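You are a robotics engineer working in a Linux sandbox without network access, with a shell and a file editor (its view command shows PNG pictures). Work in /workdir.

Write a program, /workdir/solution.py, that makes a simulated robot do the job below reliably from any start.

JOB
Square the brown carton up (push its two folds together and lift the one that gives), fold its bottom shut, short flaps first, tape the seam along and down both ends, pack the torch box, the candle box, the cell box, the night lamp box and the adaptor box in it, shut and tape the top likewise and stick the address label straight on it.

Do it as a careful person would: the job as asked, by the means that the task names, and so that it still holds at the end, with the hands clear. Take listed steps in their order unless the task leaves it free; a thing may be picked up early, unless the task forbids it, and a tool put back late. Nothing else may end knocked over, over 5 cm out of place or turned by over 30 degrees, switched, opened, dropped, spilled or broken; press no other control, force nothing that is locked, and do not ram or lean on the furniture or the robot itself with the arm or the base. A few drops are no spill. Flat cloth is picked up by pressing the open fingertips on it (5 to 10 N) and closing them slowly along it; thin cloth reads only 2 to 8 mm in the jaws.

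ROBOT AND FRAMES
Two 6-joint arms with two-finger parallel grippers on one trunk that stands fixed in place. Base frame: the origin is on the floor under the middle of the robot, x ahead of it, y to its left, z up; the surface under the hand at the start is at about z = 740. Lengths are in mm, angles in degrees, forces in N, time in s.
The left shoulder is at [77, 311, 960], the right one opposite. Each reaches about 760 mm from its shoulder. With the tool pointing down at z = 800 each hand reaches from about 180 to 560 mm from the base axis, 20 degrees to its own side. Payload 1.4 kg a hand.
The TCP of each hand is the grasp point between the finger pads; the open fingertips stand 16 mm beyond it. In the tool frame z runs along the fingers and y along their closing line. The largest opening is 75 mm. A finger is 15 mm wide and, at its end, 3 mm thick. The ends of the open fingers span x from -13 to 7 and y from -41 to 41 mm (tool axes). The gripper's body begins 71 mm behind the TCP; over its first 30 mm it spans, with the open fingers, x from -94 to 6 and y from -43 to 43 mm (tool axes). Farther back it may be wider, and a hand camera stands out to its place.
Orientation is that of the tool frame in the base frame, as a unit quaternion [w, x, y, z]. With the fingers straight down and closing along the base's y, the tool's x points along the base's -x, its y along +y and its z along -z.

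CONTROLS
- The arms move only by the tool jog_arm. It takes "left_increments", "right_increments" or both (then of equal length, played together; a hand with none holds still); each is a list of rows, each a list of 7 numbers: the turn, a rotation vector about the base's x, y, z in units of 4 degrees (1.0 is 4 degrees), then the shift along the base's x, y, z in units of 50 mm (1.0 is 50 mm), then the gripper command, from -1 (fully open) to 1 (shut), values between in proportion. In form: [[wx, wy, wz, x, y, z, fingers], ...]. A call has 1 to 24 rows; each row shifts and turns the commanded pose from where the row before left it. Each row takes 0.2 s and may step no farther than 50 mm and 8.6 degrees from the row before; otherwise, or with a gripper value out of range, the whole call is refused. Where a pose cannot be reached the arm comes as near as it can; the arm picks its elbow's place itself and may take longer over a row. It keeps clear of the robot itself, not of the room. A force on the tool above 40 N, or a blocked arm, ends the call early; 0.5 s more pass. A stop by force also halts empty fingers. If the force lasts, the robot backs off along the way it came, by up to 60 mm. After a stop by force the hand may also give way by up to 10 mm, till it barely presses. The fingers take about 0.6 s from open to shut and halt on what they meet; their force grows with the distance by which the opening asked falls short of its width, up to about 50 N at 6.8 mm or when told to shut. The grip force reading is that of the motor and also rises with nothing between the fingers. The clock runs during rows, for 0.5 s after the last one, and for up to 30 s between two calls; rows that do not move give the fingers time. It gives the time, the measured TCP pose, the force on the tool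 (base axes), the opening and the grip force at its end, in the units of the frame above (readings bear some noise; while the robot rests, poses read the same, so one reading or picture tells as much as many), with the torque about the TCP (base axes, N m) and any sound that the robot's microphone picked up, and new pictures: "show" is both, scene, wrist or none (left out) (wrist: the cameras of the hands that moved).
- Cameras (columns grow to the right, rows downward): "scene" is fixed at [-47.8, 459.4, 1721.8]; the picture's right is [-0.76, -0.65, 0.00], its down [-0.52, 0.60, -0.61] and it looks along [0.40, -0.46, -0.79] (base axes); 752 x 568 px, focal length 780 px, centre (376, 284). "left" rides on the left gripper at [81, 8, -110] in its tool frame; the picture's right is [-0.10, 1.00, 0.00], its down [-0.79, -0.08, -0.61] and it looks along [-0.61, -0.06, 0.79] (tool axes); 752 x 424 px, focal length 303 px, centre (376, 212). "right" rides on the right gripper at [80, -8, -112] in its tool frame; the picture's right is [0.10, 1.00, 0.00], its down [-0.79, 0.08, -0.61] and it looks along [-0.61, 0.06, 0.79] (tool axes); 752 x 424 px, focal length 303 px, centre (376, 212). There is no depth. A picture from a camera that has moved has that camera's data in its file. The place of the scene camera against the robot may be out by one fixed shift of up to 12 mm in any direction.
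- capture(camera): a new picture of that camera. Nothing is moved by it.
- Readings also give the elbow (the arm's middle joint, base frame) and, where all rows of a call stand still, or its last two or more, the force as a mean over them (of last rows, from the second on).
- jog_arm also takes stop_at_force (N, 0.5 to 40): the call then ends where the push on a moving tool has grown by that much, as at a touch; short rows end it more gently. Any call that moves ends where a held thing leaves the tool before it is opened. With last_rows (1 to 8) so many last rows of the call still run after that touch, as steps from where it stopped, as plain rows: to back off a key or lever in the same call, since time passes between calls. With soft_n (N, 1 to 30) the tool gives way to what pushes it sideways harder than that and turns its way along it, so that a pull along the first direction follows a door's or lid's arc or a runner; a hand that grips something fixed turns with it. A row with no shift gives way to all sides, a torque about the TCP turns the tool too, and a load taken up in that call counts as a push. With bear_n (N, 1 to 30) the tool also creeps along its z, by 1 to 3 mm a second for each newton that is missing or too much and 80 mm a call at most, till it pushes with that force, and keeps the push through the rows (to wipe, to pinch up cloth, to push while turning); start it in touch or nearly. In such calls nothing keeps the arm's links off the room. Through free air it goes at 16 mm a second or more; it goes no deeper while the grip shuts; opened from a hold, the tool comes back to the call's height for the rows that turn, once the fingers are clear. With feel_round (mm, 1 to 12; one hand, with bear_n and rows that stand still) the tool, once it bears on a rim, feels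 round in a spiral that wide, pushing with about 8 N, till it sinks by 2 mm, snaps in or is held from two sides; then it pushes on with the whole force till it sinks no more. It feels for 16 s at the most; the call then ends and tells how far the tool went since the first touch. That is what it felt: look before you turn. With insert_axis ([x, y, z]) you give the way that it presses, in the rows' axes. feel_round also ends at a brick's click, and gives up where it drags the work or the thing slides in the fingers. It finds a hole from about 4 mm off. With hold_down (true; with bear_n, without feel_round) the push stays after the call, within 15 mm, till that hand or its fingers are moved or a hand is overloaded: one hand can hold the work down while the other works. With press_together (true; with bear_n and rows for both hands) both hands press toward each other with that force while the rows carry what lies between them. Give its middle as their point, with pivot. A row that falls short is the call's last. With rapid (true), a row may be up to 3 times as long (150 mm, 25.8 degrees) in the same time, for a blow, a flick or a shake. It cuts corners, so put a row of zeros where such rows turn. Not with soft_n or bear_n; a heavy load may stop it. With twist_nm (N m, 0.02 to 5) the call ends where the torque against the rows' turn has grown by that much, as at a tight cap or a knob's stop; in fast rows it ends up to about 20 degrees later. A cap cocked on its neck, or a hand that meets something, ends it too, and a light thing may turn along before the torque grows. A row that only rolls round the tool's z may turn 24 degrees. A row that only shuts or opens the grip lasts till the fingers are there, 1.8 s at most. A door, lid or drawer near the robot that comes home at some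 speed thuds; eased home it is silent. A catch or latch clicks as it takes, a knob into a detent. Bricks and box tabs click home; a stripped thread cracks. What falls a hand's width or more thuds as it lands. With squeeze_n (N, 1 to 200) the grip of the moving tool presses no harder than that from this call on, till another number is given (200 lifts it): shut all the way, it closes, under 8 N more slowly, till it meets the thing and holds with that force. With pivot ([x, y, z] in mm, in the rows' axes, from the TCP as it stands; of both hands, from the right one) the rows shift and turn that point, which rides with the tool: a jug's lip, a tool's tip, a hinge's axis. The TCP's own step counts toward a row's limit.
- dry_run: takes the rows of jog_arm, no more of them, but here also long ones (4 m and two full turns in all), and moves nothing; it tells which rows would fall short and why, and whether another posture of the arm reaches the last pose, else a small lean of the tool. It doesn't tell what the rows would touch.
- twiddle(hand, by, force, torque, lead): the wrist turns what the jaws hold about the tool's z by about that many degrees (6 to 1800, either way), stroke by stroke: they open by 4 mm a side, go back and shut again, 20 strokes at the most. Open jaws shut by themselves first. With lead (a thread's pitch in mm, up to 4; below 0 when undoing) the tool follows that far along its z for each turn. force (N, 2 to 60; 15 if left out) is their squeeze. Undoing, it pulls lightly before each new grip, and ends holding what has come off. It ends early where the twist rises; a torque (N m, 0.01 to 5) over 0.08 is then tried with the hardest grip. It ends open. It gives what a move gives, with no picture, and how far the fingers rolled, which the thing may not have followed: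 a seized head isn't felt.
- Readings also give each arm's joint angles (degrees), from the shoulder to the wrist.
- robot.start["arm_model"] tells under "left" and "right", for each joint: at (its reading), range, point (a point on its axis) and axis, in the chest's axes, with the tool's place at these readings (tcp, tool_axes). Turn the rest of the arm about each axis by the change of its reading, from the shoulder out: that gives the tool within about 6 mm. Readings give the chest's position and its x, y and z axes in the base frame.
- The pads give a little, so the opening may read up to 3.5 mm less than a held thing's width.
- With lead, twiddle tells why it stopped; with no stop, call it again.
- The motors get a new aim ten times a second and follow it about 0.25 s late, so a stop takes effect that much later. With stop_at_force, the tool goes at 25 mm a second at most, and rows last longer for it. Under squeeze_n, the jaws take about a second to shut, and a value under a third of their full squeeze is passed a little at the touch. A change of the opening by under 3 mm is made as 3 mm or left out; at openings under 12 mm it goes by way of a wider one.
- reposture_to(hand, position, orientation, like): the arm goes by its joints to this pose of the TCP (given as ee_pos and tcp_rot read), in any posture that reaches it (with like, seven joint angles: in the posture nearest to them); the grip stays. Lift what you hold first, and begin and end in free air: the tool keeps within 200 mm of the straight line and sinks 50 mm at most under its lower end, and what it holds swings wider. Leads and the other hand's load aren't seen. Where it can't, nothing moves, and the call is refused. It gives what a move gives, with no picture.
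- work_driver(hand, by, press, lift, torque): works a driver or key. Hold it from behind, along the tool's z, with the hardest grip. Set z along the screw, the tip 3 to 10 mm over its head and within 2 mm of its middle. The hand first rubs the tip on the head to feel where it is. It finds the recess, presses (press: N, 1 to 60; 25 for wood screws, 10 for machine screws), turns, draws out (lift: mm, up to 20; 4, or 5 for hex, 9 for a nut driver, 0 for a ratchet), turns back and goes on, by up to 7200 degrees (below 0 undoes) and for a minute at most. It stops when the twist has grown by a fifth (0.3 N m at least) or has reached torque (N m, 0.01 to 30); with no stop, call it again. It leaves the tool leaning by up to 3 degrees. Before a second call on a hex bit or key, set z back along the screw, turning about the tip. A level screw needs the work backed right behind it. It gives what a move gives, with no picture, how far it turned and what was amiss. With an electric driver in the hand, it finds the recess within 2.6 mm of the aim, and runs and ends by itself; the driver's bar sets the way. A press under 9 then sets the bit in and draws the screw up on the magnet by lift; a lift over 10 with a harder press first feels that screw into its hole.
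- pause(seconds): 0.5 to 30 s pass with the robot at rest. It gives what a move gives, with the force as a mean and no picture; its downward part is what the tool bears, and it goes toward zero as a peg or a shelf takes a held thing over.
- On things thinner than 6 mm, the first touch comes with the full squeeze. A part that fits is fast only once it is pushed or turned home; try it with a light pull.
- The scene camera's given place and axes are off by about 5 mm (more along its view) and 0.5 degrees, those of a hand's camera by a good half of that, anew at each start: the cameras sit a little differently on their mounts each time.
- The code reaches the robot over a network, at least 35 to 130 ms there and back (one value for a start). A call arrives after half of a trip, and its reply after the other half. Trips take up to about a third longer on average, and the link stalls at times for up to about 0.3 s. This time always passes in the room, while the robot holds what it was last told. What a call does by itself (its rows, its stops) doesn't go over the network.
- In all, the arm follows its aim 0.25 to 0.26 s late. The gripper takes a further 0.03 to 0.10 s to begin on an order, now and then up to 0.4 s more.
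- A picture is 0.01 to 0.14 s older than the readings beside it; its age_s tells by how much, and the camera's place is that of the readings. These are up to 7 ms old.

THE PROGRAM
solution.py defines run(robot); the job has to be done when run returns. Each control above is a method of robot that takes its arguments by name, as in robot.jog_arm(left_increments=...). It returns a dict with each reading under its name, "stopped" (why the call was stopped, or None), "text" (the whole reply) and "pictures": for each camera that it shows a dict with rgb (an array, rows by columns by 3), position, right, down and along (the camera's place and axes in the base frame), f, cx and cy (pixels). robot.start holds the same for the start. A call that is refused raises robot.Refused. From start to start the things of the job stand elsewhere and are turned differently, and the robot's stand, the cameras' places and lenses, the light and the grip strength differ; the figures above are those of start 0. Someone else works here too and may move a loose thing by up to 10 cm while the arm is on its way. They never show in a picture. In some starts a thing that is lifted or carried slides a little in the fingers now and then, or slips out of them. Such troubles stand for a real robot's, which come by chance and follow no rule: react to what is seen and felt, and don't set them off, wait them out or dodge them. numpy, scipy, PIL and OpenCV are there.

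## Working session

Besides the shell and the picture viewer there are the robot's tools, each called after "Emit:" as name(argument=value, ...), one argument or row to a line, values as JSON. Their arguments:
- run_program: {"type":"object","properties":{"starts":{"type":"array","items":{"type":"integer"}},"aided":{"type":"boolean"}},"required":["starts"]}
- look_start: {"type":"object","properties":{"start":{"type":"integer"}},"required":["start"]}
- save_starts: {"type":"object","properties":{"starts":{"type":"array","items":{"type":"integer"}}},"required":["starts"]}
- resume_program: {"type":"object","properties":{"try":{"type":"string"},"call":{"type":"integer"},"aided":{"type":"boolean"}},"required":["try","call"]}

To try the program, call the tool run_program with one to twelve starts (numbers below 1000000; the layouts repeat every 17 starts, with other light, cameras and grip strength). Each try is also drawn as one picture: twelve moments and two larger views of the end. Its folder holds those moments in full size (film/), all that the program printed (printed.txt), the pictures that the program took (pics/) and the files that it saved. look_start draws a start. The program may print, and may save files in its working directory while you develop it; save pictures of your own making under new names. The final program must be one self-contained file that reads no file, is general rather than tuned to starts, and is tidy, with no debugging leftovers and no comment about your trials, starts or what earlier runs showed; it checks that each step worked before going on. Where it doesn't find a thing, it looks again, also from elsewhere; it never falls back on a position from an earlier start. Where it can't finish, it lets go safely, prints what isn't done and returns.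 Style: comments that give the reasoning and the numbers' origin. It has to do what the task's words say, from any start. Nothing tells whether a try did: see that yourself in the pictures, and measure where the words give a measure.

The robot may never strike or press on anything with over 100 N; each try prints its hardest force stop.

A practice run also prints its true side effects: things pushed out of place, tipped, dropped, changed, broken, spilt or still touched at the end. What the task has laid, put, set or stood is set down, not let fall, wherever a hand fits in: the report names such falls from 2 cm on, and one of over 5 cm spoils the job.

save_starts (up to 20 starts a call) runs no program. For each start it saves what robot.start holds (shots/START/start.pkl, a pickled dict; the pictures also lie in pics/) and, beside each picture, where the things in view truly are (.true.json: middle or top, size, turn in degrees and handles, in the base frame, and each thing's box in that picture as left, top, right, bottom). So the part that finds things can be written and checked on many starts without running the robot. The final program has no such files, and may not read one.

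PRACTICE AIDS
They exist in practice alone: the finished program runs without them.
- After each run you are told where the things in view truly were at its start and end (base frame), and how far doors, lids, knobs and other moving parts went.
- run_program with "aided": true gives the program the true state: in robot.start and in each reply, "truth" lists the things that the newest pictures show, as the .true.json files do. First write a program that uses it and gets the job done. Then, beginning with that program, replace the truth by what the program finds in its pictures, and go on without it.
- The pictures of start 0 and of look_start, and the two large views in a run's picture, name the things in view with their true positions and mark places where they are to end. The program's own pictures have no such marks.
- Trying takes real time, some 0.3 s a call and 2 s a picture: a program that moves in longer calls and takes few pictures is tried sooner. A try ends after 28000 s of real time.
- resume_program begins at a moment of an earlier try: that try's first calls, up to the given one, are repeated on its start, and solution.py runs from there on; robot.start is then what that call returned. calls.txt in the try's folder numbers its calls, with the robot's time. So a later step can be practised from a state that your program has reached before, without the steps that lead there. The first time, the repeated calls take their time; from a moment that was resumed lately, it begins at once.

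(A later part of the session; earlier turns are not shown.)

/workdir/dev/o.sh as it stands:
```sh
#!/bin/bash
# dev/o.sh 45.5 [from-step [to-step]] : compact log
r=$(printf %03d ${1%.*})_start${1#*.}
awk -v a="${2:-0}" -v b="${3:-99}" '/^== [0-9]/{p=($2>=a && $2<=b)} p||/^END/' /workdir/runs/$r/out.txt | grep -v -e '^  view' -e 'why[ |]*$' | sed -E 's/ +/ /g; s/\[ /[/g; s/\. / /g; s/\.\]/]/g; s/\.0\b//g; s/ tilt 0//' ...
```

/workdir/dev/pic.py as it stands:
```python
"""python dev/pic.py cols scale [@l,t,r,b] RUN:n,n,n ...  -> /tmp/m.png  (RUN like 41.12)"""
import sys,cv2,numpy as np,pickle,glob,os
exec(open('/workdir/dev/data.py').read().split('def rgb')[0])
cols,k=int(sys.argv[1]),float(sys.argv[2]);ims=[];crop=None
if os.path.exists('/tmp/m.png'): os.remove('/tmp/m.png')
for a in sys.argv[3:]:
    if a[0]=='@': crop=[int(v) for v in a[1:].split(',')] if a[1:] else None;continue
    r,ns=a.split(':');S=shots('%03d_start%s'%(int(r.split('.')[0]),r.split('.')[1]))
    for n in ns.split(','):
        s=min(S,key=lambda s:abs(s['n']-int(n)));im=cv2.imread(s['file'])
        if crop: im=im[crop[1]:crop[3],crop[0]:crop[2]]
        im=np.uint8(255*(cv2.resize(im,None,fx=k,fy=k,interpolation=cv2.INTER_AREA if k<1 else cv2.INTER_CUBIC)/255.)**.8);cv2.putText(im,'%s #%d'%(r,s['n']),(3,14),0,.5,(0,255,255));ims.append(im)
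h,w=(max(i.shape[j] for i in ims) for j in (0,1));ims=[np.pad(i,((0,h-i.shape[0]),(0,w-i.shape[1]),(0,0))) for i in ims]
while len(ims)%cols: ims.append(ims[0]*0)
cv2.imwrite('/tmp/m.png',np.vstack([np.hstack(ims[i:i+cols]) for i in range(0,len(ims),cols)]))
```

View /tmp/m.png

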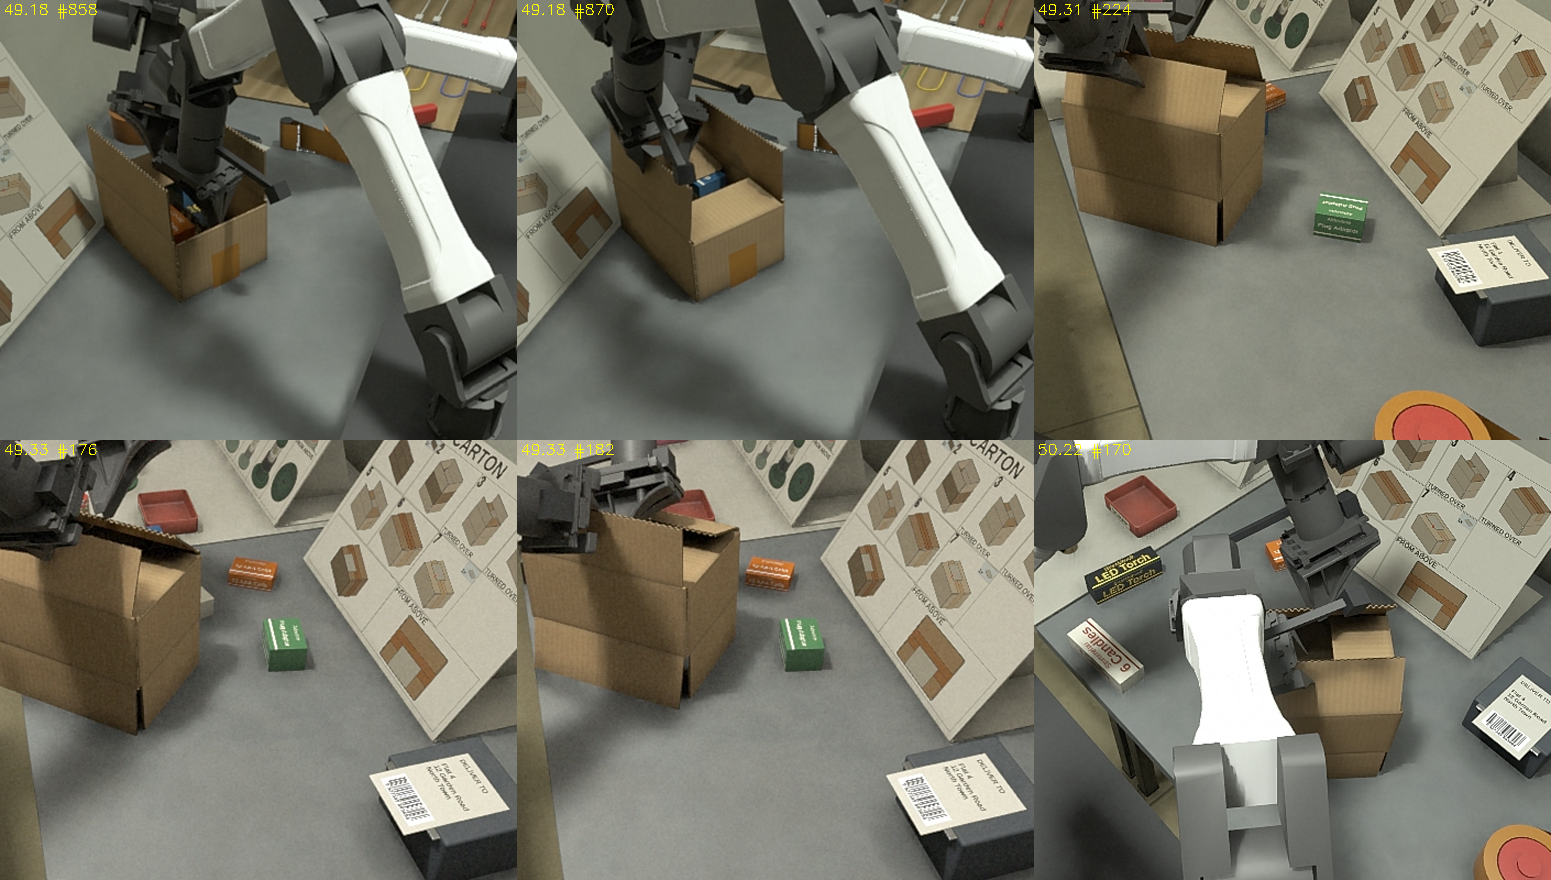

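```bash
cd /workdir
cat src/g_* src/z_* src/k_*
```

```text
# ---------------------------------------------------------------------------------------------
# Keeping track of things. All are found once; each is measured again just before it is touched.
# ---------------------------------------------------------------------------------------------

# Joint angles from which a hand sees the table. Each joint varies widely, so its error shows.
SURVEY = ((-10, 0, 75, 75, 100, -65), (10, 15, 60, 70, 85, -95), (60, -15, 120, 65, 130, -90),
          (65, 15, 85, 70, 120, -100), (65, 0, 100, 70, 145, 0), (45, 10, 70, 75, 80, 75),
          (65, 20, 75, 55, 105, 105), (0, 20, 95, 45, 30, 100), (-20, -5, 105, 55, 25, 90))
REST = (-20, -10, 90, 76, 62, -42)      # high up and to the side, looking at the middle
# Until the table has been seen, the arms keep above all that could stand on it or beside it.
UNSEEN = [block((500, 0, 790), (700, 1600, 120)), block((760, 0, 880), (400, 1600, 280)),
          block((500, 720, 830), (700, 400, 200)), block((500, -780, 850), (700, 400, 300))]
SLIDES = vec(50, 50, 0, 0, 0, 20)       # how a thing on the table may differ from what is expected
PROVEN = 0.7                            # a wrongly placed outline meets edges along 0.6 of it at most


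def carton_freedom(corner=6.0, flaps=6.0, tilt=0.7):
    return np.r_[50, 50, 2 * tilt, tilt, tilt, 20, corner, np.broadcast_to(flaps, 4), [4 * tilt] * 4]


FLAT = carton_freedom(0, 0, 0)


class Watcher(Planner):
    """A planner that learns from pictures where the things are."""

    def __init__(self, robot):
        super().__init__(robot)
        self.cameras = {name: Camera(name) for name in CAMERA_ERRORS}

    def view(self, name):
        view = View(self.cameras[name], self.robot.capture(camera=name)["pictures"][name], self.arm)
        self.cameras[name].mount = view.mount
        return view

    def rest(self, *hands):
        for hand in hands:
            if np.abs(self.arm[hand].q - REST).max() > 5:
                self.travel(hand, self.arm[hand].tool_pose(REST))

    def table_margin(self, points, pose=None):
        """How far all of the points lie inside the table's edges."""
        local = place_all(inverse(self.things["table"].pose if pose is None else pose), points)
        return (TABLE_SIZE / 2 - np.abs(local))[..., :2].min((-1, -2))

    def tour(self, again):
        self.things = {"unseen": Thing(np.eye(4), UNSEEN)}
        self.rest(*HANDS)
        views = []
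        for hand in HANDS:
            for q in SURVEY:
                self.travel(hand, self.arm[hand].tool_pose(q + again * vec(-8, -3, -2, 0, -8, 0)), opening=0)
                views.append(self.view(hand))
            self.rest(hand)
        return views + [self.view("scene")]

    def calibrate(self, names, views, reaches):
        """Measure these things together with the errors of the arms and cameras."""
        things = fit([self.things[name] for name in names], [FLAT] + [SLIDES] * (len(names) - 1),
                     views, self.blocks("table", *names), reaches, calibrate=True)
        self.things.update(zip(names, things))
        for hand, arm in self.arm.items():
            errors = self.cameras[hand].errors
            arm.base, arm.offset = Linkage(hand, errors[BASE]).base, errors[JOINTS]

    def find_table(self, views):
        """The wall behind it and the floor before it are greyish too, so its edges decide."""
        points = corners(self.things["carton"].blocks())

        def possible(poses):    # under the carton, and in front of the robot's foot
            return (self.table_margin(points, poses) > -20) & (origin(poses)[..., 0] - TABLE_SIZE[0] / 2 > 90)

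        def best(tables):
            return max((fit([table], [SLIDES], views, BODY, (20, 5))[0] for table in tables), key=lambda t: t.proof)

        table = best(find(table_at(shift(570, y, TABLE)), views, (170, 120), 6, possible) for y in (-280, -100, 80))
        poses = table.pose @ shift(np.arange(-420, 421, 35), 0, 0)
        self.things["table"] = best([table] + [table.but(pose=pose) for pose in poses if possible(pose)])

    def survey(self, attempt=0):
        """Find everything. The flat carton, large and of known size, serves as a calibration chart."""
        views = self.tour(attempt)
        for camera in self.cameras.values():
            camera.grey = np.median(np.vstack([v.table_shades() for v in views if v.camera is camera]), 0)
        flat = Carton(np.eye(4)).lying(shift(400, 0, TABLE), 2.0)
        self.things = {"carton": find(flat, views, (220, 300), 60)}
        self.calibrate(["carton"], views, (60, 25, 8, 4))
        self.find_table(views)
        table = self.things["table"].pose @ shift(0, 0, -TABLE)
        wanted = {"gun": gun_at(table @ shift(0, 0, GUN_LEVEL)),
                  "feeder": feeder_at(table @ shift(0, 0, LABEL_LEVEL)),
                  "board": board_at(table @ shift(0, 0, BOARD_LEVEL))}
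        wanted.update({name: Box(name, table @ raised(TABLE + size[2] / 2)) for name, size in BOXES.items()})
        for name, thing in wanted.items():
            self.things[name] = self.locate(name, [thing], views, SLIDES, TABLE_SIZE[:2] / 2,
                                            90 if name in BOXES else 45)
        self.calibrate(["carton"] + [name for name in ("gun", "feeder", *BOXES)
                                     if self.things[name].proof > PROVEN], views, (6, 4))
        missing = [name for name, thing in self.things.items() if thing.proof < PROVEN and name != "table"]
        if missing:
            raise Trouble("not found: " + ", ".join(missing))

    def locate(self, name, guesses, views, freedom, reach, turn):
        """The best fitting of the guesses, taken as they are or moved to where their colour shows."""
        others, found, tried = self.blocks(name, "table") + self.carried(), [], []

        def untried(poses):
            return gaps(vec(*origin(poses).T, 0), others + tried) > 10

        def proof():
            return max([thing.proof for thing in found], default=0)

        for guess in guesses:
            if np.max(reach) < 200 and proof() < 0.85:
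                found += fit([guess], [freedom], views, others, (20, 7, 4))
        for enough in (0.85, 0.75, PROVEN, PROVEN):
            spots = []
            for guess in guesses:
                if proof() < enough:
                    rough = find(guess, views, reach, turn, untried)
                    found += fit([rough], [freedom], views, others, (30, 10, 4))
                    spots.append(block(origin(rough.pose), (30, 30, 30)))
            tried += spots
        return max(found, key=lambda thing: thing.proof)

    def in_sight(self, hand, tools, opening, points, blocks):
        """The share of the points that the hand's camera would see from each of the tool poses."""
        mount = self.cameras[hand].mount
        eyes = origin(tools @ mount)[..., None, :]
        rays, distances = unit(points - eyes), norm(points - eyes)
        local = rays @ (tools @ mount)[..., :3, :3]
        seen = (np.abs(local[..., :2]) < local[..., 2:] * (1.1, 0.62)).all(-1)    # the picture's edges
        seen &= depth_along(eyes, rays, blocks) > distances
        other = sparse(self.balls(OTHER[hand])) + (0, 0, 0, 15)
        for balls in (move_balls(tools, hand_balls(opening)[:-7] + (0, 0, 0, 4)), other):
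            centres = balls[..., :3] - eyes
            along = rays @ np.swapaxes(centres, -1, -2)
            aside = (norm(centres) ** 2 - balls[..., 3] ** 2)[..., None, :] - along**2
            seen &= ~((aside < 0) & (along > 0) & (along < distances[..., None])).any(-1)
        return seen.mean(-1)

    def face(self, hand, points, hiding, distance, elsewhere=False):
        """Take a hand to where its camera sees the points, from about that far."""
        arm, blocks, middle = self.arm[hand], self.blocks(), points.mean(0)
        mount = self.cameras[hand].mount
        bearing, eye = atan2(*(middle - origin(arm.base))[1::-1]), origin(arm.pose @ mount)

        def tools(rows):
            swing, lean, roll, across, down, far = np.moveaxis(rows, -1, 0)
            target = place(mount, unit(vec(across, down, 1)) * far[..., None] * distance)
            return shift(middle) @ rz(bearing + swing) @ ry(-lean) @ DOWN @ rz(roll) @ shift(-target)

        def risk(rows):
            poses = tools(rows)
            sight = unit(middle - origin(poses @ mount))
            # Seen aslant and from the hand's own side, walls and flaps show their height.
            cost = 2 * (1 - self.in_sight(hand, poses, 0, points, hiding))
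            cost += norm(sight - unit(vec(0.45, 0.5 * MIRROR[hand], -0.75))) ** 2
            cost += 0.3 * (rows[:, 5] - 1) ** 2 + 0.03 * norm(arm.joints(poses)[0] - arm.q) / 60
            cost += elsewhere * np.exp(-norm(origin(poses @ mount) - eye) / 100)
            return 0.15 * cost + self.risk({hand: poses}, 0, blocks, margin=25)

        row = choose(risk, (-70, -10, -110, -0.8, -0.55, 0.7), (70, 80, 110, 0.8, 0.1, 1.4), "look", 300, 6)
        log("  view", hand, "%.2f" % self.in_sight(hand, tools(row), 0, points, hiding), origin(tools(row) @ mount) - middle, arm.joints(tools(row))[0].round())  # DEBUG
        self.travel(hand, tools(row), opening=0)

    def glance(self, name, cameras, freedom=SLIDES, guesses=(), reach=130, turn=45):
        """Measure a thing from where the cameras are now. False if it doesn't show well enough."""
        views = [self.view(camera) for camera in cameras]
        thing = self.locate(name, [self.things[name], *guesses], views, freedom, reach, turn)
        good = thing.proof > PROVEN and thing.doubt[:2].max() < 3
        judge(self, name, thing)  # DEBUG
        if good:
            self.things[name] = thing
        return good

    def hover(self, hand, name, pose_for, opening=FULL_OPENING):
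        """Go to a pose next to a thing, and make sure that nobody has moved it meanwhile."""
        planned = self.things[name]
        for _ in range(2):
            before = self.things[name]
            self.travel(hand, pose_for(before), opening=opening)
            if not self.glance(name, [hand, "scene"]):
                raise Trouble("the %s is not where it was" % name)
            if self.things[name].away_from(planned) > 35:   # the grip has to be planned anew
                break
            if self.things[name].away_from(before) < 12:
                return
        raise Trouble("the %s has been moved" % name)

    def confirm_carton(self):
        """With the hands about to touch the carton, make sure that nobody has moved it meanwhile."""
        before = self.things["carton"]
        if self.glance("carton", CAMERA_ERRORS, carton_freedom(1, 2)) and self.things["carton"].away_from(before) > 12:
            raise Trouble("the carton has been moved")
        self.things["carton"] = before

    def check_hold(self, hand, cameras, noticeable):
        """Measure how the held thing sits in the fingers. It can only slide and turn along the pads."""
        arm, views = self.arm[hand], [self.view(camera) for camera in cameras]
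        gripped = arm.held.but(pose=arm.pose @ arm.held.pose, hand=arm.pose)
        seen, = fit([gripped], [vec(5, 1, 5, 0.7, 6, 0.7)], views, self.blocks("table"), (20, 8, 4))
        slid = inverse(arm.pose) @ seen.pose @ inverse(arm.held.pose); log("  held", arm.holds, origin(slid), rotation_vector(slid), seen.away_from(gripped)); judge(self, arm.holds, seen); gripped.proof = 0; judge(self, arm.holds, gripped)  # DEBUG
        if seen.proof > 0.6 and seen.away_from(gripped) > noticeable:
            arm.held.pose = inverse(arm.pose) @ seen.pose

    def look(self, name, hands, freedom=SLIDES, guesses=()):
        """Go and measure a thing. If it isn't where it should be, look from elsewhere and wider."""
        thing, hiding = self.things[name], self.blocks(name, "table")
        points = np.random.default_rng(0).permutation(corners(thing.blocks()))[:24]
        distance = 160 + 0.7 * norm(np.ptp(points, axis=0))
        for again in range(4):
            for hand in hands:
                self.face(hand, points, hiding, distance + 50 * again, elsewhere=again > 0)
            if self.glance(name, (*hands, "scene"), freedom, guesses, 130 + 60 * again**2, 45 + 45 * again):
                return self.things[name]
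        raise Trouble("the %s can't be found" % name)


# ---------------------------------------------------------------------------------------------
# The job.
# ---------------------------------------------------------------------------------------------

STEPS = [("squaring the carton", square_up, 5), ("standing it up", stand_up, 3),
         ("folding its bottom", fold_bottom, 3), ("taping its bottom", tape_seam, 4),
         ("turning it over", turn_over, 3),
         *[("packing the " + name, partial(pack_box, name), 4) for name in BOXES],
         ("folding its top", fold_top, 3), ("taping its top", tape_seam, 4),
         ("putting the gun back", return_gun, 3), ("sticking the label on", stick_label, 3)]


def let_go(bot):
    """After a trouble: lay down what is still held, and take both hands out of the work."""
    for hand, arm in bot.arm.items():
        if arm.held and arm.width > 8:
            if arm.holds == "gun":
                put_gun(bot, bot.picked_from)
            else:
                bot.travel(hand, raised(45) @ bot.picked_from @ inverse(arm.held.pose), 150)
                put_box(bot, hand, bot.picked_from, FULL_OPENING)
        elif arm.held:      # it has slipped out, and lies somewhere below
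            bot.release(hand)
        elif arm.width > arm.opening + 1:
            bot.fingers(hand, min(arm.width + 25, FULL_OPENING))
        bot.relax(hand)
        bot.move({hand: [arm.pose, raised(25) @ arm.pose @ raised(-35)]})
    bot.rest(*HANDS)


def perform(bot, step, attempts):
    """Each step begins by looking, so it can be begun again from wherever it went wrong."""
    for attempt in range(attempts):
        try:
            return step(bot, attempt)
        except Trouble as trouble:
            log("!! TROUBLE", trouble); peek(bot)  # DEBUG
            let_go(bot)
            if attempt == attempts - 1:
                raise


def run(robot):
    bot, left_to_do = Watcher(robot), list(STEPS)
    try:
        perform(bot, Watcher.survey, 3)
        while left_to_do:
            perform(bot, *left_to_do[0][1:])
            left_to_do.pop(0)
        bot.rest(*HANDS)
    except (Trouble, robot.Refused) as trouble:
        print("Stopped: %s. Not done: %s." % (trouble, "; ".join(name for name, *_ in left_to_do) or "nothing"))
# ---------------------------------------------------------------------------------------------
# The label. It is pinched by the end that sticks out of the feeder and laid along the seam, its
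# drooping far end first. The left hand dabs that end down before the right one lets go.
# ---------------------------------------------------------------------------------------------


def label_grip(row):
    """The hand on the label, 22 mm in from its end. A row is its turn, its pitch and its side."""
    return (shift(22 - LABEL[0] / 2, 0, 0) @ rz(row[..., 0]) @ ry(90 + row[..., 1])
            @ rz(90 + 180 * np.round(row[..., 2])) @ raised(-TIP))


def stick_label(bot, attempt):
    carton = bot.look("carton", HANDS, carton_freedom(3, 2))
    feeder = bot.look("feeder", ["right"])
    top, others = levelled(carton.pose) @ raised(TOP), bot.blocks("feeder")

    def risk(rows):
        total = 0.01 * (rows[:, 0] / 30) ** 2 + 0.03 * ((rows[:, 1] - 15) / 10) ** 2
        for at in (feeder.pose, feeder.pose @ shift(-40, 0, 0), top @ raised(20), top @ shift(-50, 0, 20)):
            total = total + bot.risk({"right": at @ label_grip(rows)}, 20, others + feeder.blocks()[1:], alone=True)
        return total

    grip = label_grip(choose(risk, (-60, 0, 0), (60, 35, 1), "take the label"))
    bot.rest("left")
    bot.hover("right", "feeder", lambda thing: thing.pose @ shift(-45, 0, 0) @ grip, 30)
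    tool = bot.things["feeder"].pose @ grip
    bot.settle({"right": bot.things["feeder"].pose @ shift(-28, 0, 0) @ grip})
    bot.settle({"right": tool})
    width = bot.fingers("right", 0)
    log("  width", width)  # DEBUG
    if width < 0.15:
        raise Trouble("the label was missed")
    bot.move({"right": raised(25) @ tool}, speed=40)
    bot.move({"right": raised(130) @ tool})
    bot.travel("right", top @ shift(15, 0, 95) @ grip, 150)
    bot.settle({"right": top @ shift(15, 0, 75) @ grip})
    bot.move({"right": [top @ shift(*step) @ grip for step in ((8, 0, 50), (0, 0, 30), (-4, 0, 20))]}, speed=40)

    def dab(row, along, height=0):
        return touching(top @ rx(-row[..., 0]) @ ry(-row[..., 1]) @ rz(row[..., 2]) @ DOWN,
                        place(top, (along, 0, height)), DOWNWARD)

    def dab_risk(rows):
        return 0.02 * ((rows[:, :2] / 30) ** 2).sum(-1) + sum(
            bot.risk({"left": dab(rows, along)[0]}, 0, bot.blocks("carton"), carton.blocks()) for along in (0, 45))

    row = choose(dab_risk, (0, -30, -150), (50, 45, 150), "press the label on")
    bot.travel("left", dab(row, 25, 35)[0], opening=0)
    for force in (0, 6):
        bot.press("left", dab(row, 25), force)
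    bot.fingers("right", 16)
    bot.move({"right": top @ shift(-50, 0, 20) @ grip}, speed=30)
    bot.move({"right": top @ shift(-60, -60, 90) @ grip}, speed=150)
    for last, along in ((25, 0), (0, -25), (-25, -47), (-47, 47)):
        bot.move({"left": [dab(row, last, 18)[0], dab(row, along, 18)[0], dab(row, along)[0]]})
        bot.press("left", dab(row, along), 6)
    bot.move({"left": dab(row, along, 50)[0]}, speed=150)
```

```bash
cd /workdir; W=150 dev/o.sh 49.18 4 9 | sed 's/tilt 90 //; s/[bflr]bf=90 //g; s/lw=87 rw=87//' | grep -v -e why -e width -e " 0.00 " | cut -c1-135 | head -90
```

```text
== 4 turning it over call 540 t=842 cpu=74
 see #546 carton 0.96 [431 56 865] -38.8 c 87.5 [90 89 90 89] err [1 -1 -1] | [376, 5, 866] yaw -39 ftf=2 lw=87 rbf=92 rw
 plan turn the carton over [-58.3 35.8 15.1 0.3 -44.7 42.2 70.2 0.2] risk 0.26
 see #552 carton 0.96 [430 55 865] -39.4 c 87.1 [90 90 90 90] err [-2 -1 -1] | [376, 5, 866] yaw -39 ftf=2 lw=87 rbf=92 r
 see #564 carton 0.47 [496 12 854] 43 c 92.4 [90 91 90 86] err [4 -13 -6] | [435, -23, 853] yaw 38 tilt 87 lw=87 rbf=92 rw=87
 see #569 carton 0.89 [501 17 851] 42 c 87.7 [90 89 90 88] err [2 -1 -3] | [435, -23, 853] yaw 38 tilt 87 lw=87 rbf=92 rw=87
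 plan stand the carton [421.9 40 -25.8] risk 0.38
 plan carry the carton [12.9 53.7 0.5 14 0.2] risk 0.02
 by right 0
 see #574 carton 0.95 [500 16 854] -133.1 c 92.1 [-0 1 2 0] err [0 -2 0] | [435, -23, 853] yaw 41 tilt 87 lw=87 rbf=92 rw=87
 see #588 carton 0.94 [418 37 793] -24.6 c 92.3 [-1 1 0 2] err [-2 1 1] | [387, -29, 792] yaw 155 
 plan stand the carton [423.4 40.1 -25.5] risk 0.38
== 5 packing the torch box call 588 t=926 cpu=86
 see #592 torch box 0.69 [308 390 759] 3.4 err [78 11 0] 4.4
 see #595 torch box 0.45 [289 392 759] 11.8 err [58 13 0] 12.7
 see #598 torch box 0.58 [270 403 759] -0.1 err [39 24 0] 0.9
 see #601 torch box 0.85 [229 382 759] 179.2 err [-1 3 0] 0.1
 plan reach the torch box [-10 0 0.2 -9.4 472 211.5 -8.1] risk 1.66
 by left 0
 see #604 torch box 0.84 [229 380 759] -1.7 err [-1 1 0] -0.8
 plan pack the torch box [32.8 37.1 11 1.6 -6.5 -15.9 5.8 -15.8 -0.9] risk 0.50
 see #615 torch box 0.86 [476 212 759] -17.5 err [2 3 0] 0.5
 see #618 torch box 0.89 [480 209 759] -17.8 err [6 0 0] 0.2
 held torch box [2.7 -0.2 -3.5] [-0.3 -0.4 -0.4] 4.7
 see #627 torch box 0.88 [444 25 961] -24.4 err [0 -1 1] -0.5 tilt 2
 see #630 carton 0.96 [421 36 793] -24.9 c 92.4 [-1 1 1 1] err [1 0 1] | [387, -29, 792] yaw 155 
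 plan pack the torch box [9.7 -3.2 -1.9 -11.6 2.6 -10.9 -2.6] risk 0.36 #639 [388, -29, 792] yaw 155 ltf=-2 lw=87 
 slot ('tor', array([33., -35., -27]), 3)
== 6 packing the candle box call 639 t=999 cpu=101
 see #642 candle box 0.88 [312 290 755] -66.9 err [-4 3 0] -0.9
 plan pack the candle box [33.7 36.6 9.7 -2.2 -3.8 -28.8 4.4 -11.8 3.6] risk 0.61
 see #645 candle box 0.88 [315 287 755] -66.4 err [-1 0 0] -0.4
 held candle box [13.2 0.4 8.1] [0.1 10.8 0.1] 24.3
 see #652 candle box 0.58 [445 26 948] -25.8 err [-5 4 -8] 0.2 tilt 2
 see #655 carton 0.98 [422 37 793] -25 c 92.3 [-2 1 1 2] err [1 1 1] | [388, -29, 792] yaw 155 ltf=-2 
 plan pack the candle box [10.5 -5 0.6 -23.9 1.6 -8.8 -5.5] risk 0.45
 slot ('can', array([41., 32., -31]), 0)
== 7 packing the cell box call 663 t=1034 cpu=108
 see #666 cell box 0.91 [570 365 752] -6.4 err [3 3 0] -0.5
 plan reach the cell box [0.7 34.1 2.3 -0.4 510.3 217.1 0.4] risk 0.08
 by left 0
 see #669 cell box 0.92 [569 366 752] -6.4 err [2 3 0] -0.4
 plan pack the cell box [21.4 3.7 9.3 -9.8 -25.6 -11.8 -0.7 24.2 17.7] risk 0.79
 see #681 cell box 0.93 [511 218 752] 0.4 err [-1 3 0] -0.6
 held cell box [0.8 0.4 -0.8] [0.2 -0.4 -0.1] 1.3
 see #688 cell box 0.94 [430 32 941] -24.7 err [-1 -1 2] -0.7 tilt 8
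 see #691 carton 0.97 [423 36 793] -25.4 c 92.1 [-1 1 1 1] err [-0 -0 1] | [389, -28, 792] yaw 155 
 plan pack the cell box [12 -20 -2.5 -4 -4.3 9.1 17.8] risk 0.78
 slot ('cel', array([-4., 30., -6]), 3)
== 8 packing the night lamp box call 699 t=1091 cpu=119
 see #702 night lamp box 0.93 [466 328 760] 21.6 err [-0 2 0] -0.4
 plan pack the night lamp box [15.4 37.8 12 0.6 -9.3 -8.6 -10 -8.6 9.6] risk 0.49
 see #705 night lamp box 0.90 [468 328 760] 21.6 err [1 2 0] -0.5
 held night lamp box [2.5 0.4 8.2] [-0.4 13.8 0.4] 16.6
 see #714 night lamp box 0.76 [472 14 958] -26.3 err [1 -2 -6] -0.3 tilt 1
 see #717 carton 0.96 [427 38 793] -26.9 c 92.2 [-1 1 2 1] err [1 0 1] | [390, -26, 792] yaw 153 ltf=-2 lw=87 rw=8
 plan pack the night lamp box [12 5.6 -6.2 -11.3 -20 -19.1 0.2] risk 1.56
 slot ('nig', array([60., -30., 12]), 0)
== 9 packing the adaptor box call 726 t=1128 cpu=127
 see #729 adaptor box 0.93 [366 350 760] -28.4 err [0 2 0] -0.4
 plan pack the adaptor box [9.6 42 12 -4.2 -10.5 -22.7 1.8 -12.7 10.8] risk 0.64
 see #732 adaptor box 0.93 [366 349 760] -28.4 err [1 1 0] -0.5
 held adaptor box [-0.5 0.1 6.1] [-0.2 10.1 0.2] 11.6
 see #740 adaptor box 0.84 [488 6 958] -27.9 err [2 -3 -3] -1 tilt 2
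 see #743 carton 0.96 [427 38 793] -26.9 c 92.2 [-1 1 1 1] err [1 0 1] | [390, -26, 792] yaw 153 
 plan pack the adaptor box [12 -8.5 -17.1 -16.4 -20 -24.5 -0.3] risk 0.60
!! TROUBLE the adaptor box does not go down #752 [391, -26, 792] yaw 153 
 see #766 adaptor box 0.92 [365 353 760] -28.2 err [-1 3 0] -0.3
 plan pack the adaptor box [9.3 42 12 -10.1 -15.6 -25.1 -5.1 -20.3 2.6] risk 0.68
 see #769 adaptor box 0.93 [367 351 760] -28 err [1 1 0] -0
 held adaptor box [-0.1 0 5.8] [-0 9.6 0.2] 11.2
 see #777 adaptor box 0.88 [487 6 959] -28.1 err [2 -2 -2] -1.1 tilt 2
 see #780 carton 0.93 [479 11 793] -28.6 c 92.5 [-1 0 1 2] err [0 -0 1] | [441, -52, 792] yaw 152 
 plan pack the adaptor box [12 -8.5 -16.6 -17 -20 -22.2 -0.7] risk 0.59
!! TROUBLE the adaptor box does not go down #789 [441, -52, 792] yaw 152 
 see #802 adaptor box 0.93 [359 354 760] -27.1 err [-4 0 0] -0.2
 plan pack the adaptor box [8.8 42 12 -6.9 -6.2 -32.5 -0.8 -11 -2.5] risk 0.69
 see #805 adaptor box 0.90 [363 356 760] -26.8 err [0 2 0] 0.2
 held adaptor box [1.6 0.3 9.1] [-0.1 11.8 0.4] 16.4
 see #813 adaptor box 0.83 [539 -23 953] -29.7 err [2 -3 -4] -0.7 tilt 2
 see #816 carton 0.96 [514 -12 793] -31.8 c 92.2 [-1 -1 2 1] err [0 -1 1] | [472, -72, 792] yaw 149 
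 plan pack the adaptor box [12 -4 -6.9 -25.8 -20 -16.2 -5.1] risk 0.63
 slot ('ada', array([71., 31., 6]), 3)
END 10 folding its top: no room to fold the flaps
```

```bash
cd /workdir; cat src/j_*; for r in 50.22 48.5; do dev/o.sh $r 5 9 | grep -A2 -e held | cut -c1-110 | grep -v '^--'; dev/o.sh $r 5 9 | grep slot; done; dev/o.sh 49.18 5 9 | grep " 0.00 " | cut -c1-110
```

```text
# ---------------------------------------------------------------------------------------------
# Packing. The boxes go in two lanes toward the far end, which leaves the near flap room to be
# creased. A slot is a box's place along and across the carton and the height of what it lies on.
# ---------------------------------------------------------------------------------------------

SLOTS = dict(zip(BOXES, ((38, -35, 0), (37, 32, 0), (-4, 31, 30), (55, -31, 38), (70, 31, 30))))
FLOOR = 8.5 - DEPTH / 2 - 1.5   # two layers of flaps, from the carton's middle
RELEASE = 8.0                   # there is room for the fingers to open by this much
GENTLY = 12.0                   # newtons; enough for a box, and too little to dent it


def box_grip(box, along, lean, tilt=0, askew=0):
    """The hand on a box, in the box's frame. The fingertips go 20 mm down its sides at most."""
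    height = box.size[2]
    level = np.maximum(height - 20, 7 + span(box) / 2 * np.abs(sin(tilt)))
    return shift(along, 0, level - height / 2) @ rz(askew) @ rx(tilt) @ ry(-lean) @ DOWN @ raised(-TIP)


def span(box):
    """How wide the hand opens for a box."""
    return min(box.size[1] + 22, FULL_OPENING)


def faced(box, hand, turn=0):
    """The same box, described with its x turned by 0 or 90 degrees and pointing away from the arm."""
    pose = box.pose @ rz(turn)
    turn += 180 * (pose[:2, 0] @ (origin(pose) - ARM_BASE[hand])[:2] < 0)
    return box.reframed(rz(turn))


def at_and_over(tool):
    """The pose of a grip, and the one from which it is approached."""
    return tool, raised(25) @ tool @ raised(-25)


def pick_box(bot, hand, name, grip):
    arm = bot.arm[hand]
    bot.hover(hand, name, lambda box: at_and_over(box.pose @ grip)[1], span(bot.things[name]))
    box = bot.things[name]
    tool = box.pose @ grip
    bot.settle({hand: tool})
    width = bot.fingers(hand, 0, GENTLY, rows=7)
    log("  width", width)  # DEBUG
    if abs(width - box.size[1]) > 6:
        raise Trouble("the %s was missed" % name)
    box.pose = tool @ shift(0, origin(inverse(tool) @ arm.pose)[1], 0) @ inverse(grip)
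    bot.take(hand, name)
    bot.move({hand: at_and_over(tool)[1]}, learn=0.7)


def put_box(bot, hand, pose, opening):
    tool = pose @ inverse(bot.arm[hand].held.pose)
    bot.settle({hand: raised(12) @ tool}, 2.5)
    bot.move({hand: raised(-3) @ tool}, speed=30)
    if origin(bot.arm[hand].pose - tool)[2] > 12:
        raise Trouble("the %s does not go down" % bot.arm[hand].holds)
    bot.release(hand, opening)


def move_box(bot, name, room, lean=40):
    """Move a box away from the balls of `room`, to where the left hand can take it with this lean."""
    others, lying = bot.blocks(name), bot.things[name]

    def spots(rows):
        return shift(rows[..., 4], rows[..., 5], origin(lying.pose)[2]) @ rz(rows[..., 6])

    def risk(hand, turn, rows):
        box = faced(lying, hand, turn)
        grip, spot = box_grip(box, *rows.T[:4]), spots(rows) @ rz(turn)
        balls = move_balls(spot, fill(box.parts, 30))
        total = nearness(gaps(balls, others).min(-1), 10) + nearness(bot.table_margin(balls[..., :3]), 8)
        total = total + nearness(gap_between(balls, room), 8) + 0.2 * nearness(rows[:, 5], 150)
        total = total + 0.1 * (((rows[:, :4] / (30, 100, 10, 10)) ** 2).sum(-1) + abs(turn) / 45)
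        for tool in at_and_over(box.pose @ grip) + at_and_over(spot @ grip):
            total = total + 0.7 * bot.risk({hand: tool}, span(box), others, alone=True)
        for tool in at_and_over(spots(rows) @ box_grip(box, 0, lean)):
            total = total + 0.5 * (bot.risk({"left": tool}, span(lying), others, alone=True, margin=6)
                                   + nearness(gap_between(move_balls(tool, PALM), room), 10))
        return total

    tilt = lying.size[2] / 2    # degrees; tilted further, the upper finger would miss the box
    bounds = (-10, 0, -tilt, -12, 230, -150, -100), (10, 60, tilt, 12, 680, 480, 60)
    options = [(hand, turn) for hand in HANDS for turn in (0, 90, -90)
               if faced(lying, hand, turn).size[1] < FULL_OPENING - 6]
    hand, turn = min(options, key=lambda option: least(partial(risk, *option), *bounds, 400, 6)[0])
    row = choose(partial(risk, hand, turn), *bounds, "reach the " + name, 600, 12)
    log("  by", hand, turn)  # DEBUG
    box = bot.things[name] = faced(lying, hand, turn)
    grip, spot = box_grip(box, *row[:4]), spots(row) @ rz(turn)
    bot.rest(OTHER[hand])
    pick_box(bot, hand, name, grip)
    bot.travel(hand, at_and_over(spot @ grip)[1], 180)
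    put_box(bot, hand, spot, span(box))
    bot.move({hand: at_and_over(spot @ grip)[1]}, speed=150)
    bot.things[name] = box.but(pose=spot).reframed(rz(-turn))
    bot.rest("right")


def way_in(carton, box, row, share):
    """The box on its way into its slot (share 0) from above the flaps (1). The row gives its tilt
    toward the middle, then how far ahead and how pitched it is at three points of the way."""
    along, across, level = SLOTS[box.name]
    weights = [np.interp(share, (0, 0.25, 0.5, 1), point) for point in np.eye(4)[1:]]
    middle = vec(along + row[..., 1:4] @ weights, across * (1 - share),
                 FLOOR + level + box.size[2] / 2 + (200 - level) * share)
    return levelled(carton.pose) @ shift(middle) @ rx(row[..., 0] * np.sign(across)) @ ry(-row[..., 4:] @ weights)


def way_in_risk(bot, box, grip, rows):
    """From palm to camera the hand is nearly as long as the carton. Brushing a wall does no harm,
    but nothing may come down on the rim."""
    carton, opening = bot.things["carton"], box.size[1] + RELEASE
    rim = [(pose @ raised(half[2]), half * (1, 1, 0)) for pose, half in (carton.panel(side, UPPER) for side in range(4))]
    total, steps = 0.03 * ((rows / (8, 40, 40, 40, 25, 25, 25)) ** 2).sum(-1), []
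    for share in np.linspace(0, 1, 13):
        at = way_in(carton, box, rows, share)
        balls = np.concatenate([move_balls(at @ grip, sparse(hand_balls(opening))),
                                move_balls(at, vec(*corners(box.parts).T, 0))], -2)
        steps.append(nearness(gaps(balls, rim).min(-1) - 4, 6) + 0.5 * nearness(gaps(balls, carton.blocks()[1::3]).min(-1), 3)
                     + 0.5 * nearness(gaps(balls, carton.blocks()[::3]).min(-1), 3))
        if share in (0, 0.5, 1):
            total = total + bot.risk({"left": at @ grip}, opening, bot.blocks("carton", box.name))
    return total + np.max(steps, 0) + np.mean(steps, 0)


def pack_box(name, bot, attempt):
    bot.rest("right")
    left, low, high = bot.arm["left"], (0, -20, -30, -40, -20, -25, -25), (12, 20, 30, 40, 20, 25, 25)

    def packing(rows):
        return 0.15 * (rows[:, 0] / 30) ** 2 + way_in_risk(bot, box, box_grip(box, *rows.T[:2]), rows[:, 2:])

    def picking_too(rows):
        return packing(rows) + sum(bot.risk({"left": tool}, span(box), bot.blocks(name))
                                   for tool in at_and_over(box.pose @ box_grip(box, *rows.T[:2])))

    box = bot.things[name] = faced(bot.look(name, ["left"]), "left")
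    bounds = (-20, -15) + low, (12 + box.size[0] / 6, 42) + high
    value, row = least(packing, *bounds)
    if least(picking_too, *bounds)[0] > value + 0.5:
        move_box(bot, name, fill(bot.things["carton"].blocks(), 110), row[1])
        box = bot.things[name]
    pick_box(bot, "left", name, box_grip(box, *choose(picking_too, *bounds, "pack the " + name)[:2]))
    held = left.held

    def tools(row, *shares):
        return [way_in(bot.things["carton"], box, row, share) @ inverse(held.pose) for share in shares]

    bot.travel("left", tools(np.zeros(7), 1)[0], 180)
    bot.check_hold("left", CAMERA_ERRORS, 10)
    if not bot.glance("carton", CAMERA_ERRORS, carton_freedom(1, 3, 0)):
        bot.look("carton", ["right"], carton_freedom(1, 10, 0))
        bot.rest("right")
    row = choose(partial(way_in_risk, bot, box, inverse(held.pose)), low, high, "pack the " + name)
    bot.move({"left": tools(row, 1)}, learn=0.8)
    bot.move({"left": tools(row, 0.85, 0.7)}, learn=0.6)
    bot.move({"left": tools(row, 0.5, 0.25)})
    put_box(bot, "left", way_in(bot.things["carton"], box, row, 0), box.size[1] + RELEASE)
    del bot.things[name]
    bot.relax("left")
    bot.move({"left": tools(row, 0.25, 0.5, 0.75, 1)}, speed=100)
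    peek(bot, "left"); log("  slot", *[(n[:3], place(inverse(bot.robot.G @ bot.things["carton"].pose), t["centre"]).round(), t["tilt"]) for n, t in bot.robot.T.items() if n == name])  # DEBUG


 held torch box [0.4 -0.2 1.8] [-0.4 -0.1 -0.2] 2.3
 see #404 torch box 0.92 [456 27 964] -26.1 err [2 -3 -0] 0.1 tilt 1
 see #404 torch box 0.00 [455 28 966] -26.5 err [1 -2 2] -0.3 tilt 1
 held candle box [4.2 -0.2 1.6] [-0 1.7 -0.1] 6
 see #440 candle box 0.76 [451 30 954] -26.5 err [-1 -1 -2] -0.4 tilt 1
 see #440 candle box 0.00 [454 30 958] -26.6 err [1 -2 2] -0.5 tilt 1
 held cell box [-0.6 0.1 0.7] [-0.1 1 0.1] 1.4
 see #477 cell box 0.91 [443 32 927] -28.2 err [-0 1 0] -0 tilt 12
 see #477 cell box 0.00 [442 32 928] -28 err [-1 2 1] 0.1 tilt 12
 held night lamp box [1.2 0.3 1.8] [0 -0 0.2] 2.3
 see #503 night lamp box 0.87 [475 21 962] -27.7 err [2 -2 -0] -0.6 tilt 1
 see #503 night lamp box 0.00 [475 21 964] -27.5 err [2 -2 2] -0.4 tilt 1
 held adaptor box [2.3 0.2 8.7] [-0.2 14.7 0.1] 16.9
 see #543 adaptor box 0.81 [487 11 956] -27.9 err [2 -2 -6] 0.2 tilt 1
 see #543 adaptor box 0.00 [486 11 963] -28 err [2 -2 1] 0.1 tilt 1
 slot ('tor', array([39., -36., -26]), 3)
 slot ('can', array([38., 31., -30]), 0)
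 slot ('cel', array([-4., 31., -5]), 3)
 slot ('nig', array([55., -31., 13]), 0)
 slot ('ada', array([69., 34., 7]), 3)
 held torch box [-3.4 -0 1.6] [-0.8 3.9 -0.2] 7
 see #310 torch box 0.74 [430 -21 957] -38.5 err [-1 -1 3] -0.3 tilt 11
 see #310 torch box 0.00 [428 -19 957] -38.6 err [-3 1 3] -0.3 tilt 11
 see #627 torch box 0.00 [448 23 960] -24.9 err [4 -3 0] -1 tilt 2
 see #652 candle box 0.00 [451 23 958] -25.2 err [1 1 2] 0.7 tilt 2
 see #688 cell box 0.00 [430 31 940] -24.8 err [-0 -1 1] -0.8 tilt 8
 see #714 night lamp box 0.00 [471 14 965] -25.9 err [0 -2 1] 0 tilt 1
 see #740 adaptor box 0.00 [486 7 962] -27.7 err [0 -2 1] -0.8 tilt 2
 see #777 adaptor box 0.00 [486 7 963] -27.7 err [-0 -1 2] -0.8 tilt 2
 see #813 adaptor box 0.00 [536 -22 961] -29.1 err [-0 -2 4] -0.2 tilt 2
```

```bash
cd /workdir; grep -E "see #43" runs/049_start18/out.txt | sed -E 's/ +/ /g' | cut -c1-100; python dev/pic.py 3 2.2 @200,50,470,300 49.18:102,120,210
```

```text
 see #43 carton 0.96 [287. -85. 746.] -90.9 c 2.0 [0. 0. 0. 0.] err [ 0. 0. -0.] | [285, -4, 742] ya
 see #43 table 0.60 [490. -53. 740.] -0.7
 see #43 gun 0.98 [ 262. -423. 769.] 5.4 err [-2. -0. -0.] 0.4 tilt 0
 see #43 feeder 0.84 [ 505. -184. 815.] -14.5 err [-2. -1. 0.] 0.4 tilt 0
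 see #43 board 0.89 [694. 149. 873.] -3.0
 see #43 torch box 0.91 [241. 349. 759.] -23.0 err [1. 1. 0.] -0.1 tilt 0
 see #43 candle box 0.98 [298. 190. 755.] -8.5 err [0. 0. 0.] -0.5 tilt 0
 see #43 cell box 0.94 [465. 214. 752.] 19.2 err [ 1. -0. 0.] 0.1 tilt 0
 see #43 night lamp box 0.96 [468. 326. 760.] 22.1 err [2. 0. 0.] 0.1 tilt 0
 see #43 adaptor box 0.91 [517. 36. 760.] 19.3 err [ 0. -1. 0.] -0.7 tilt 0
```

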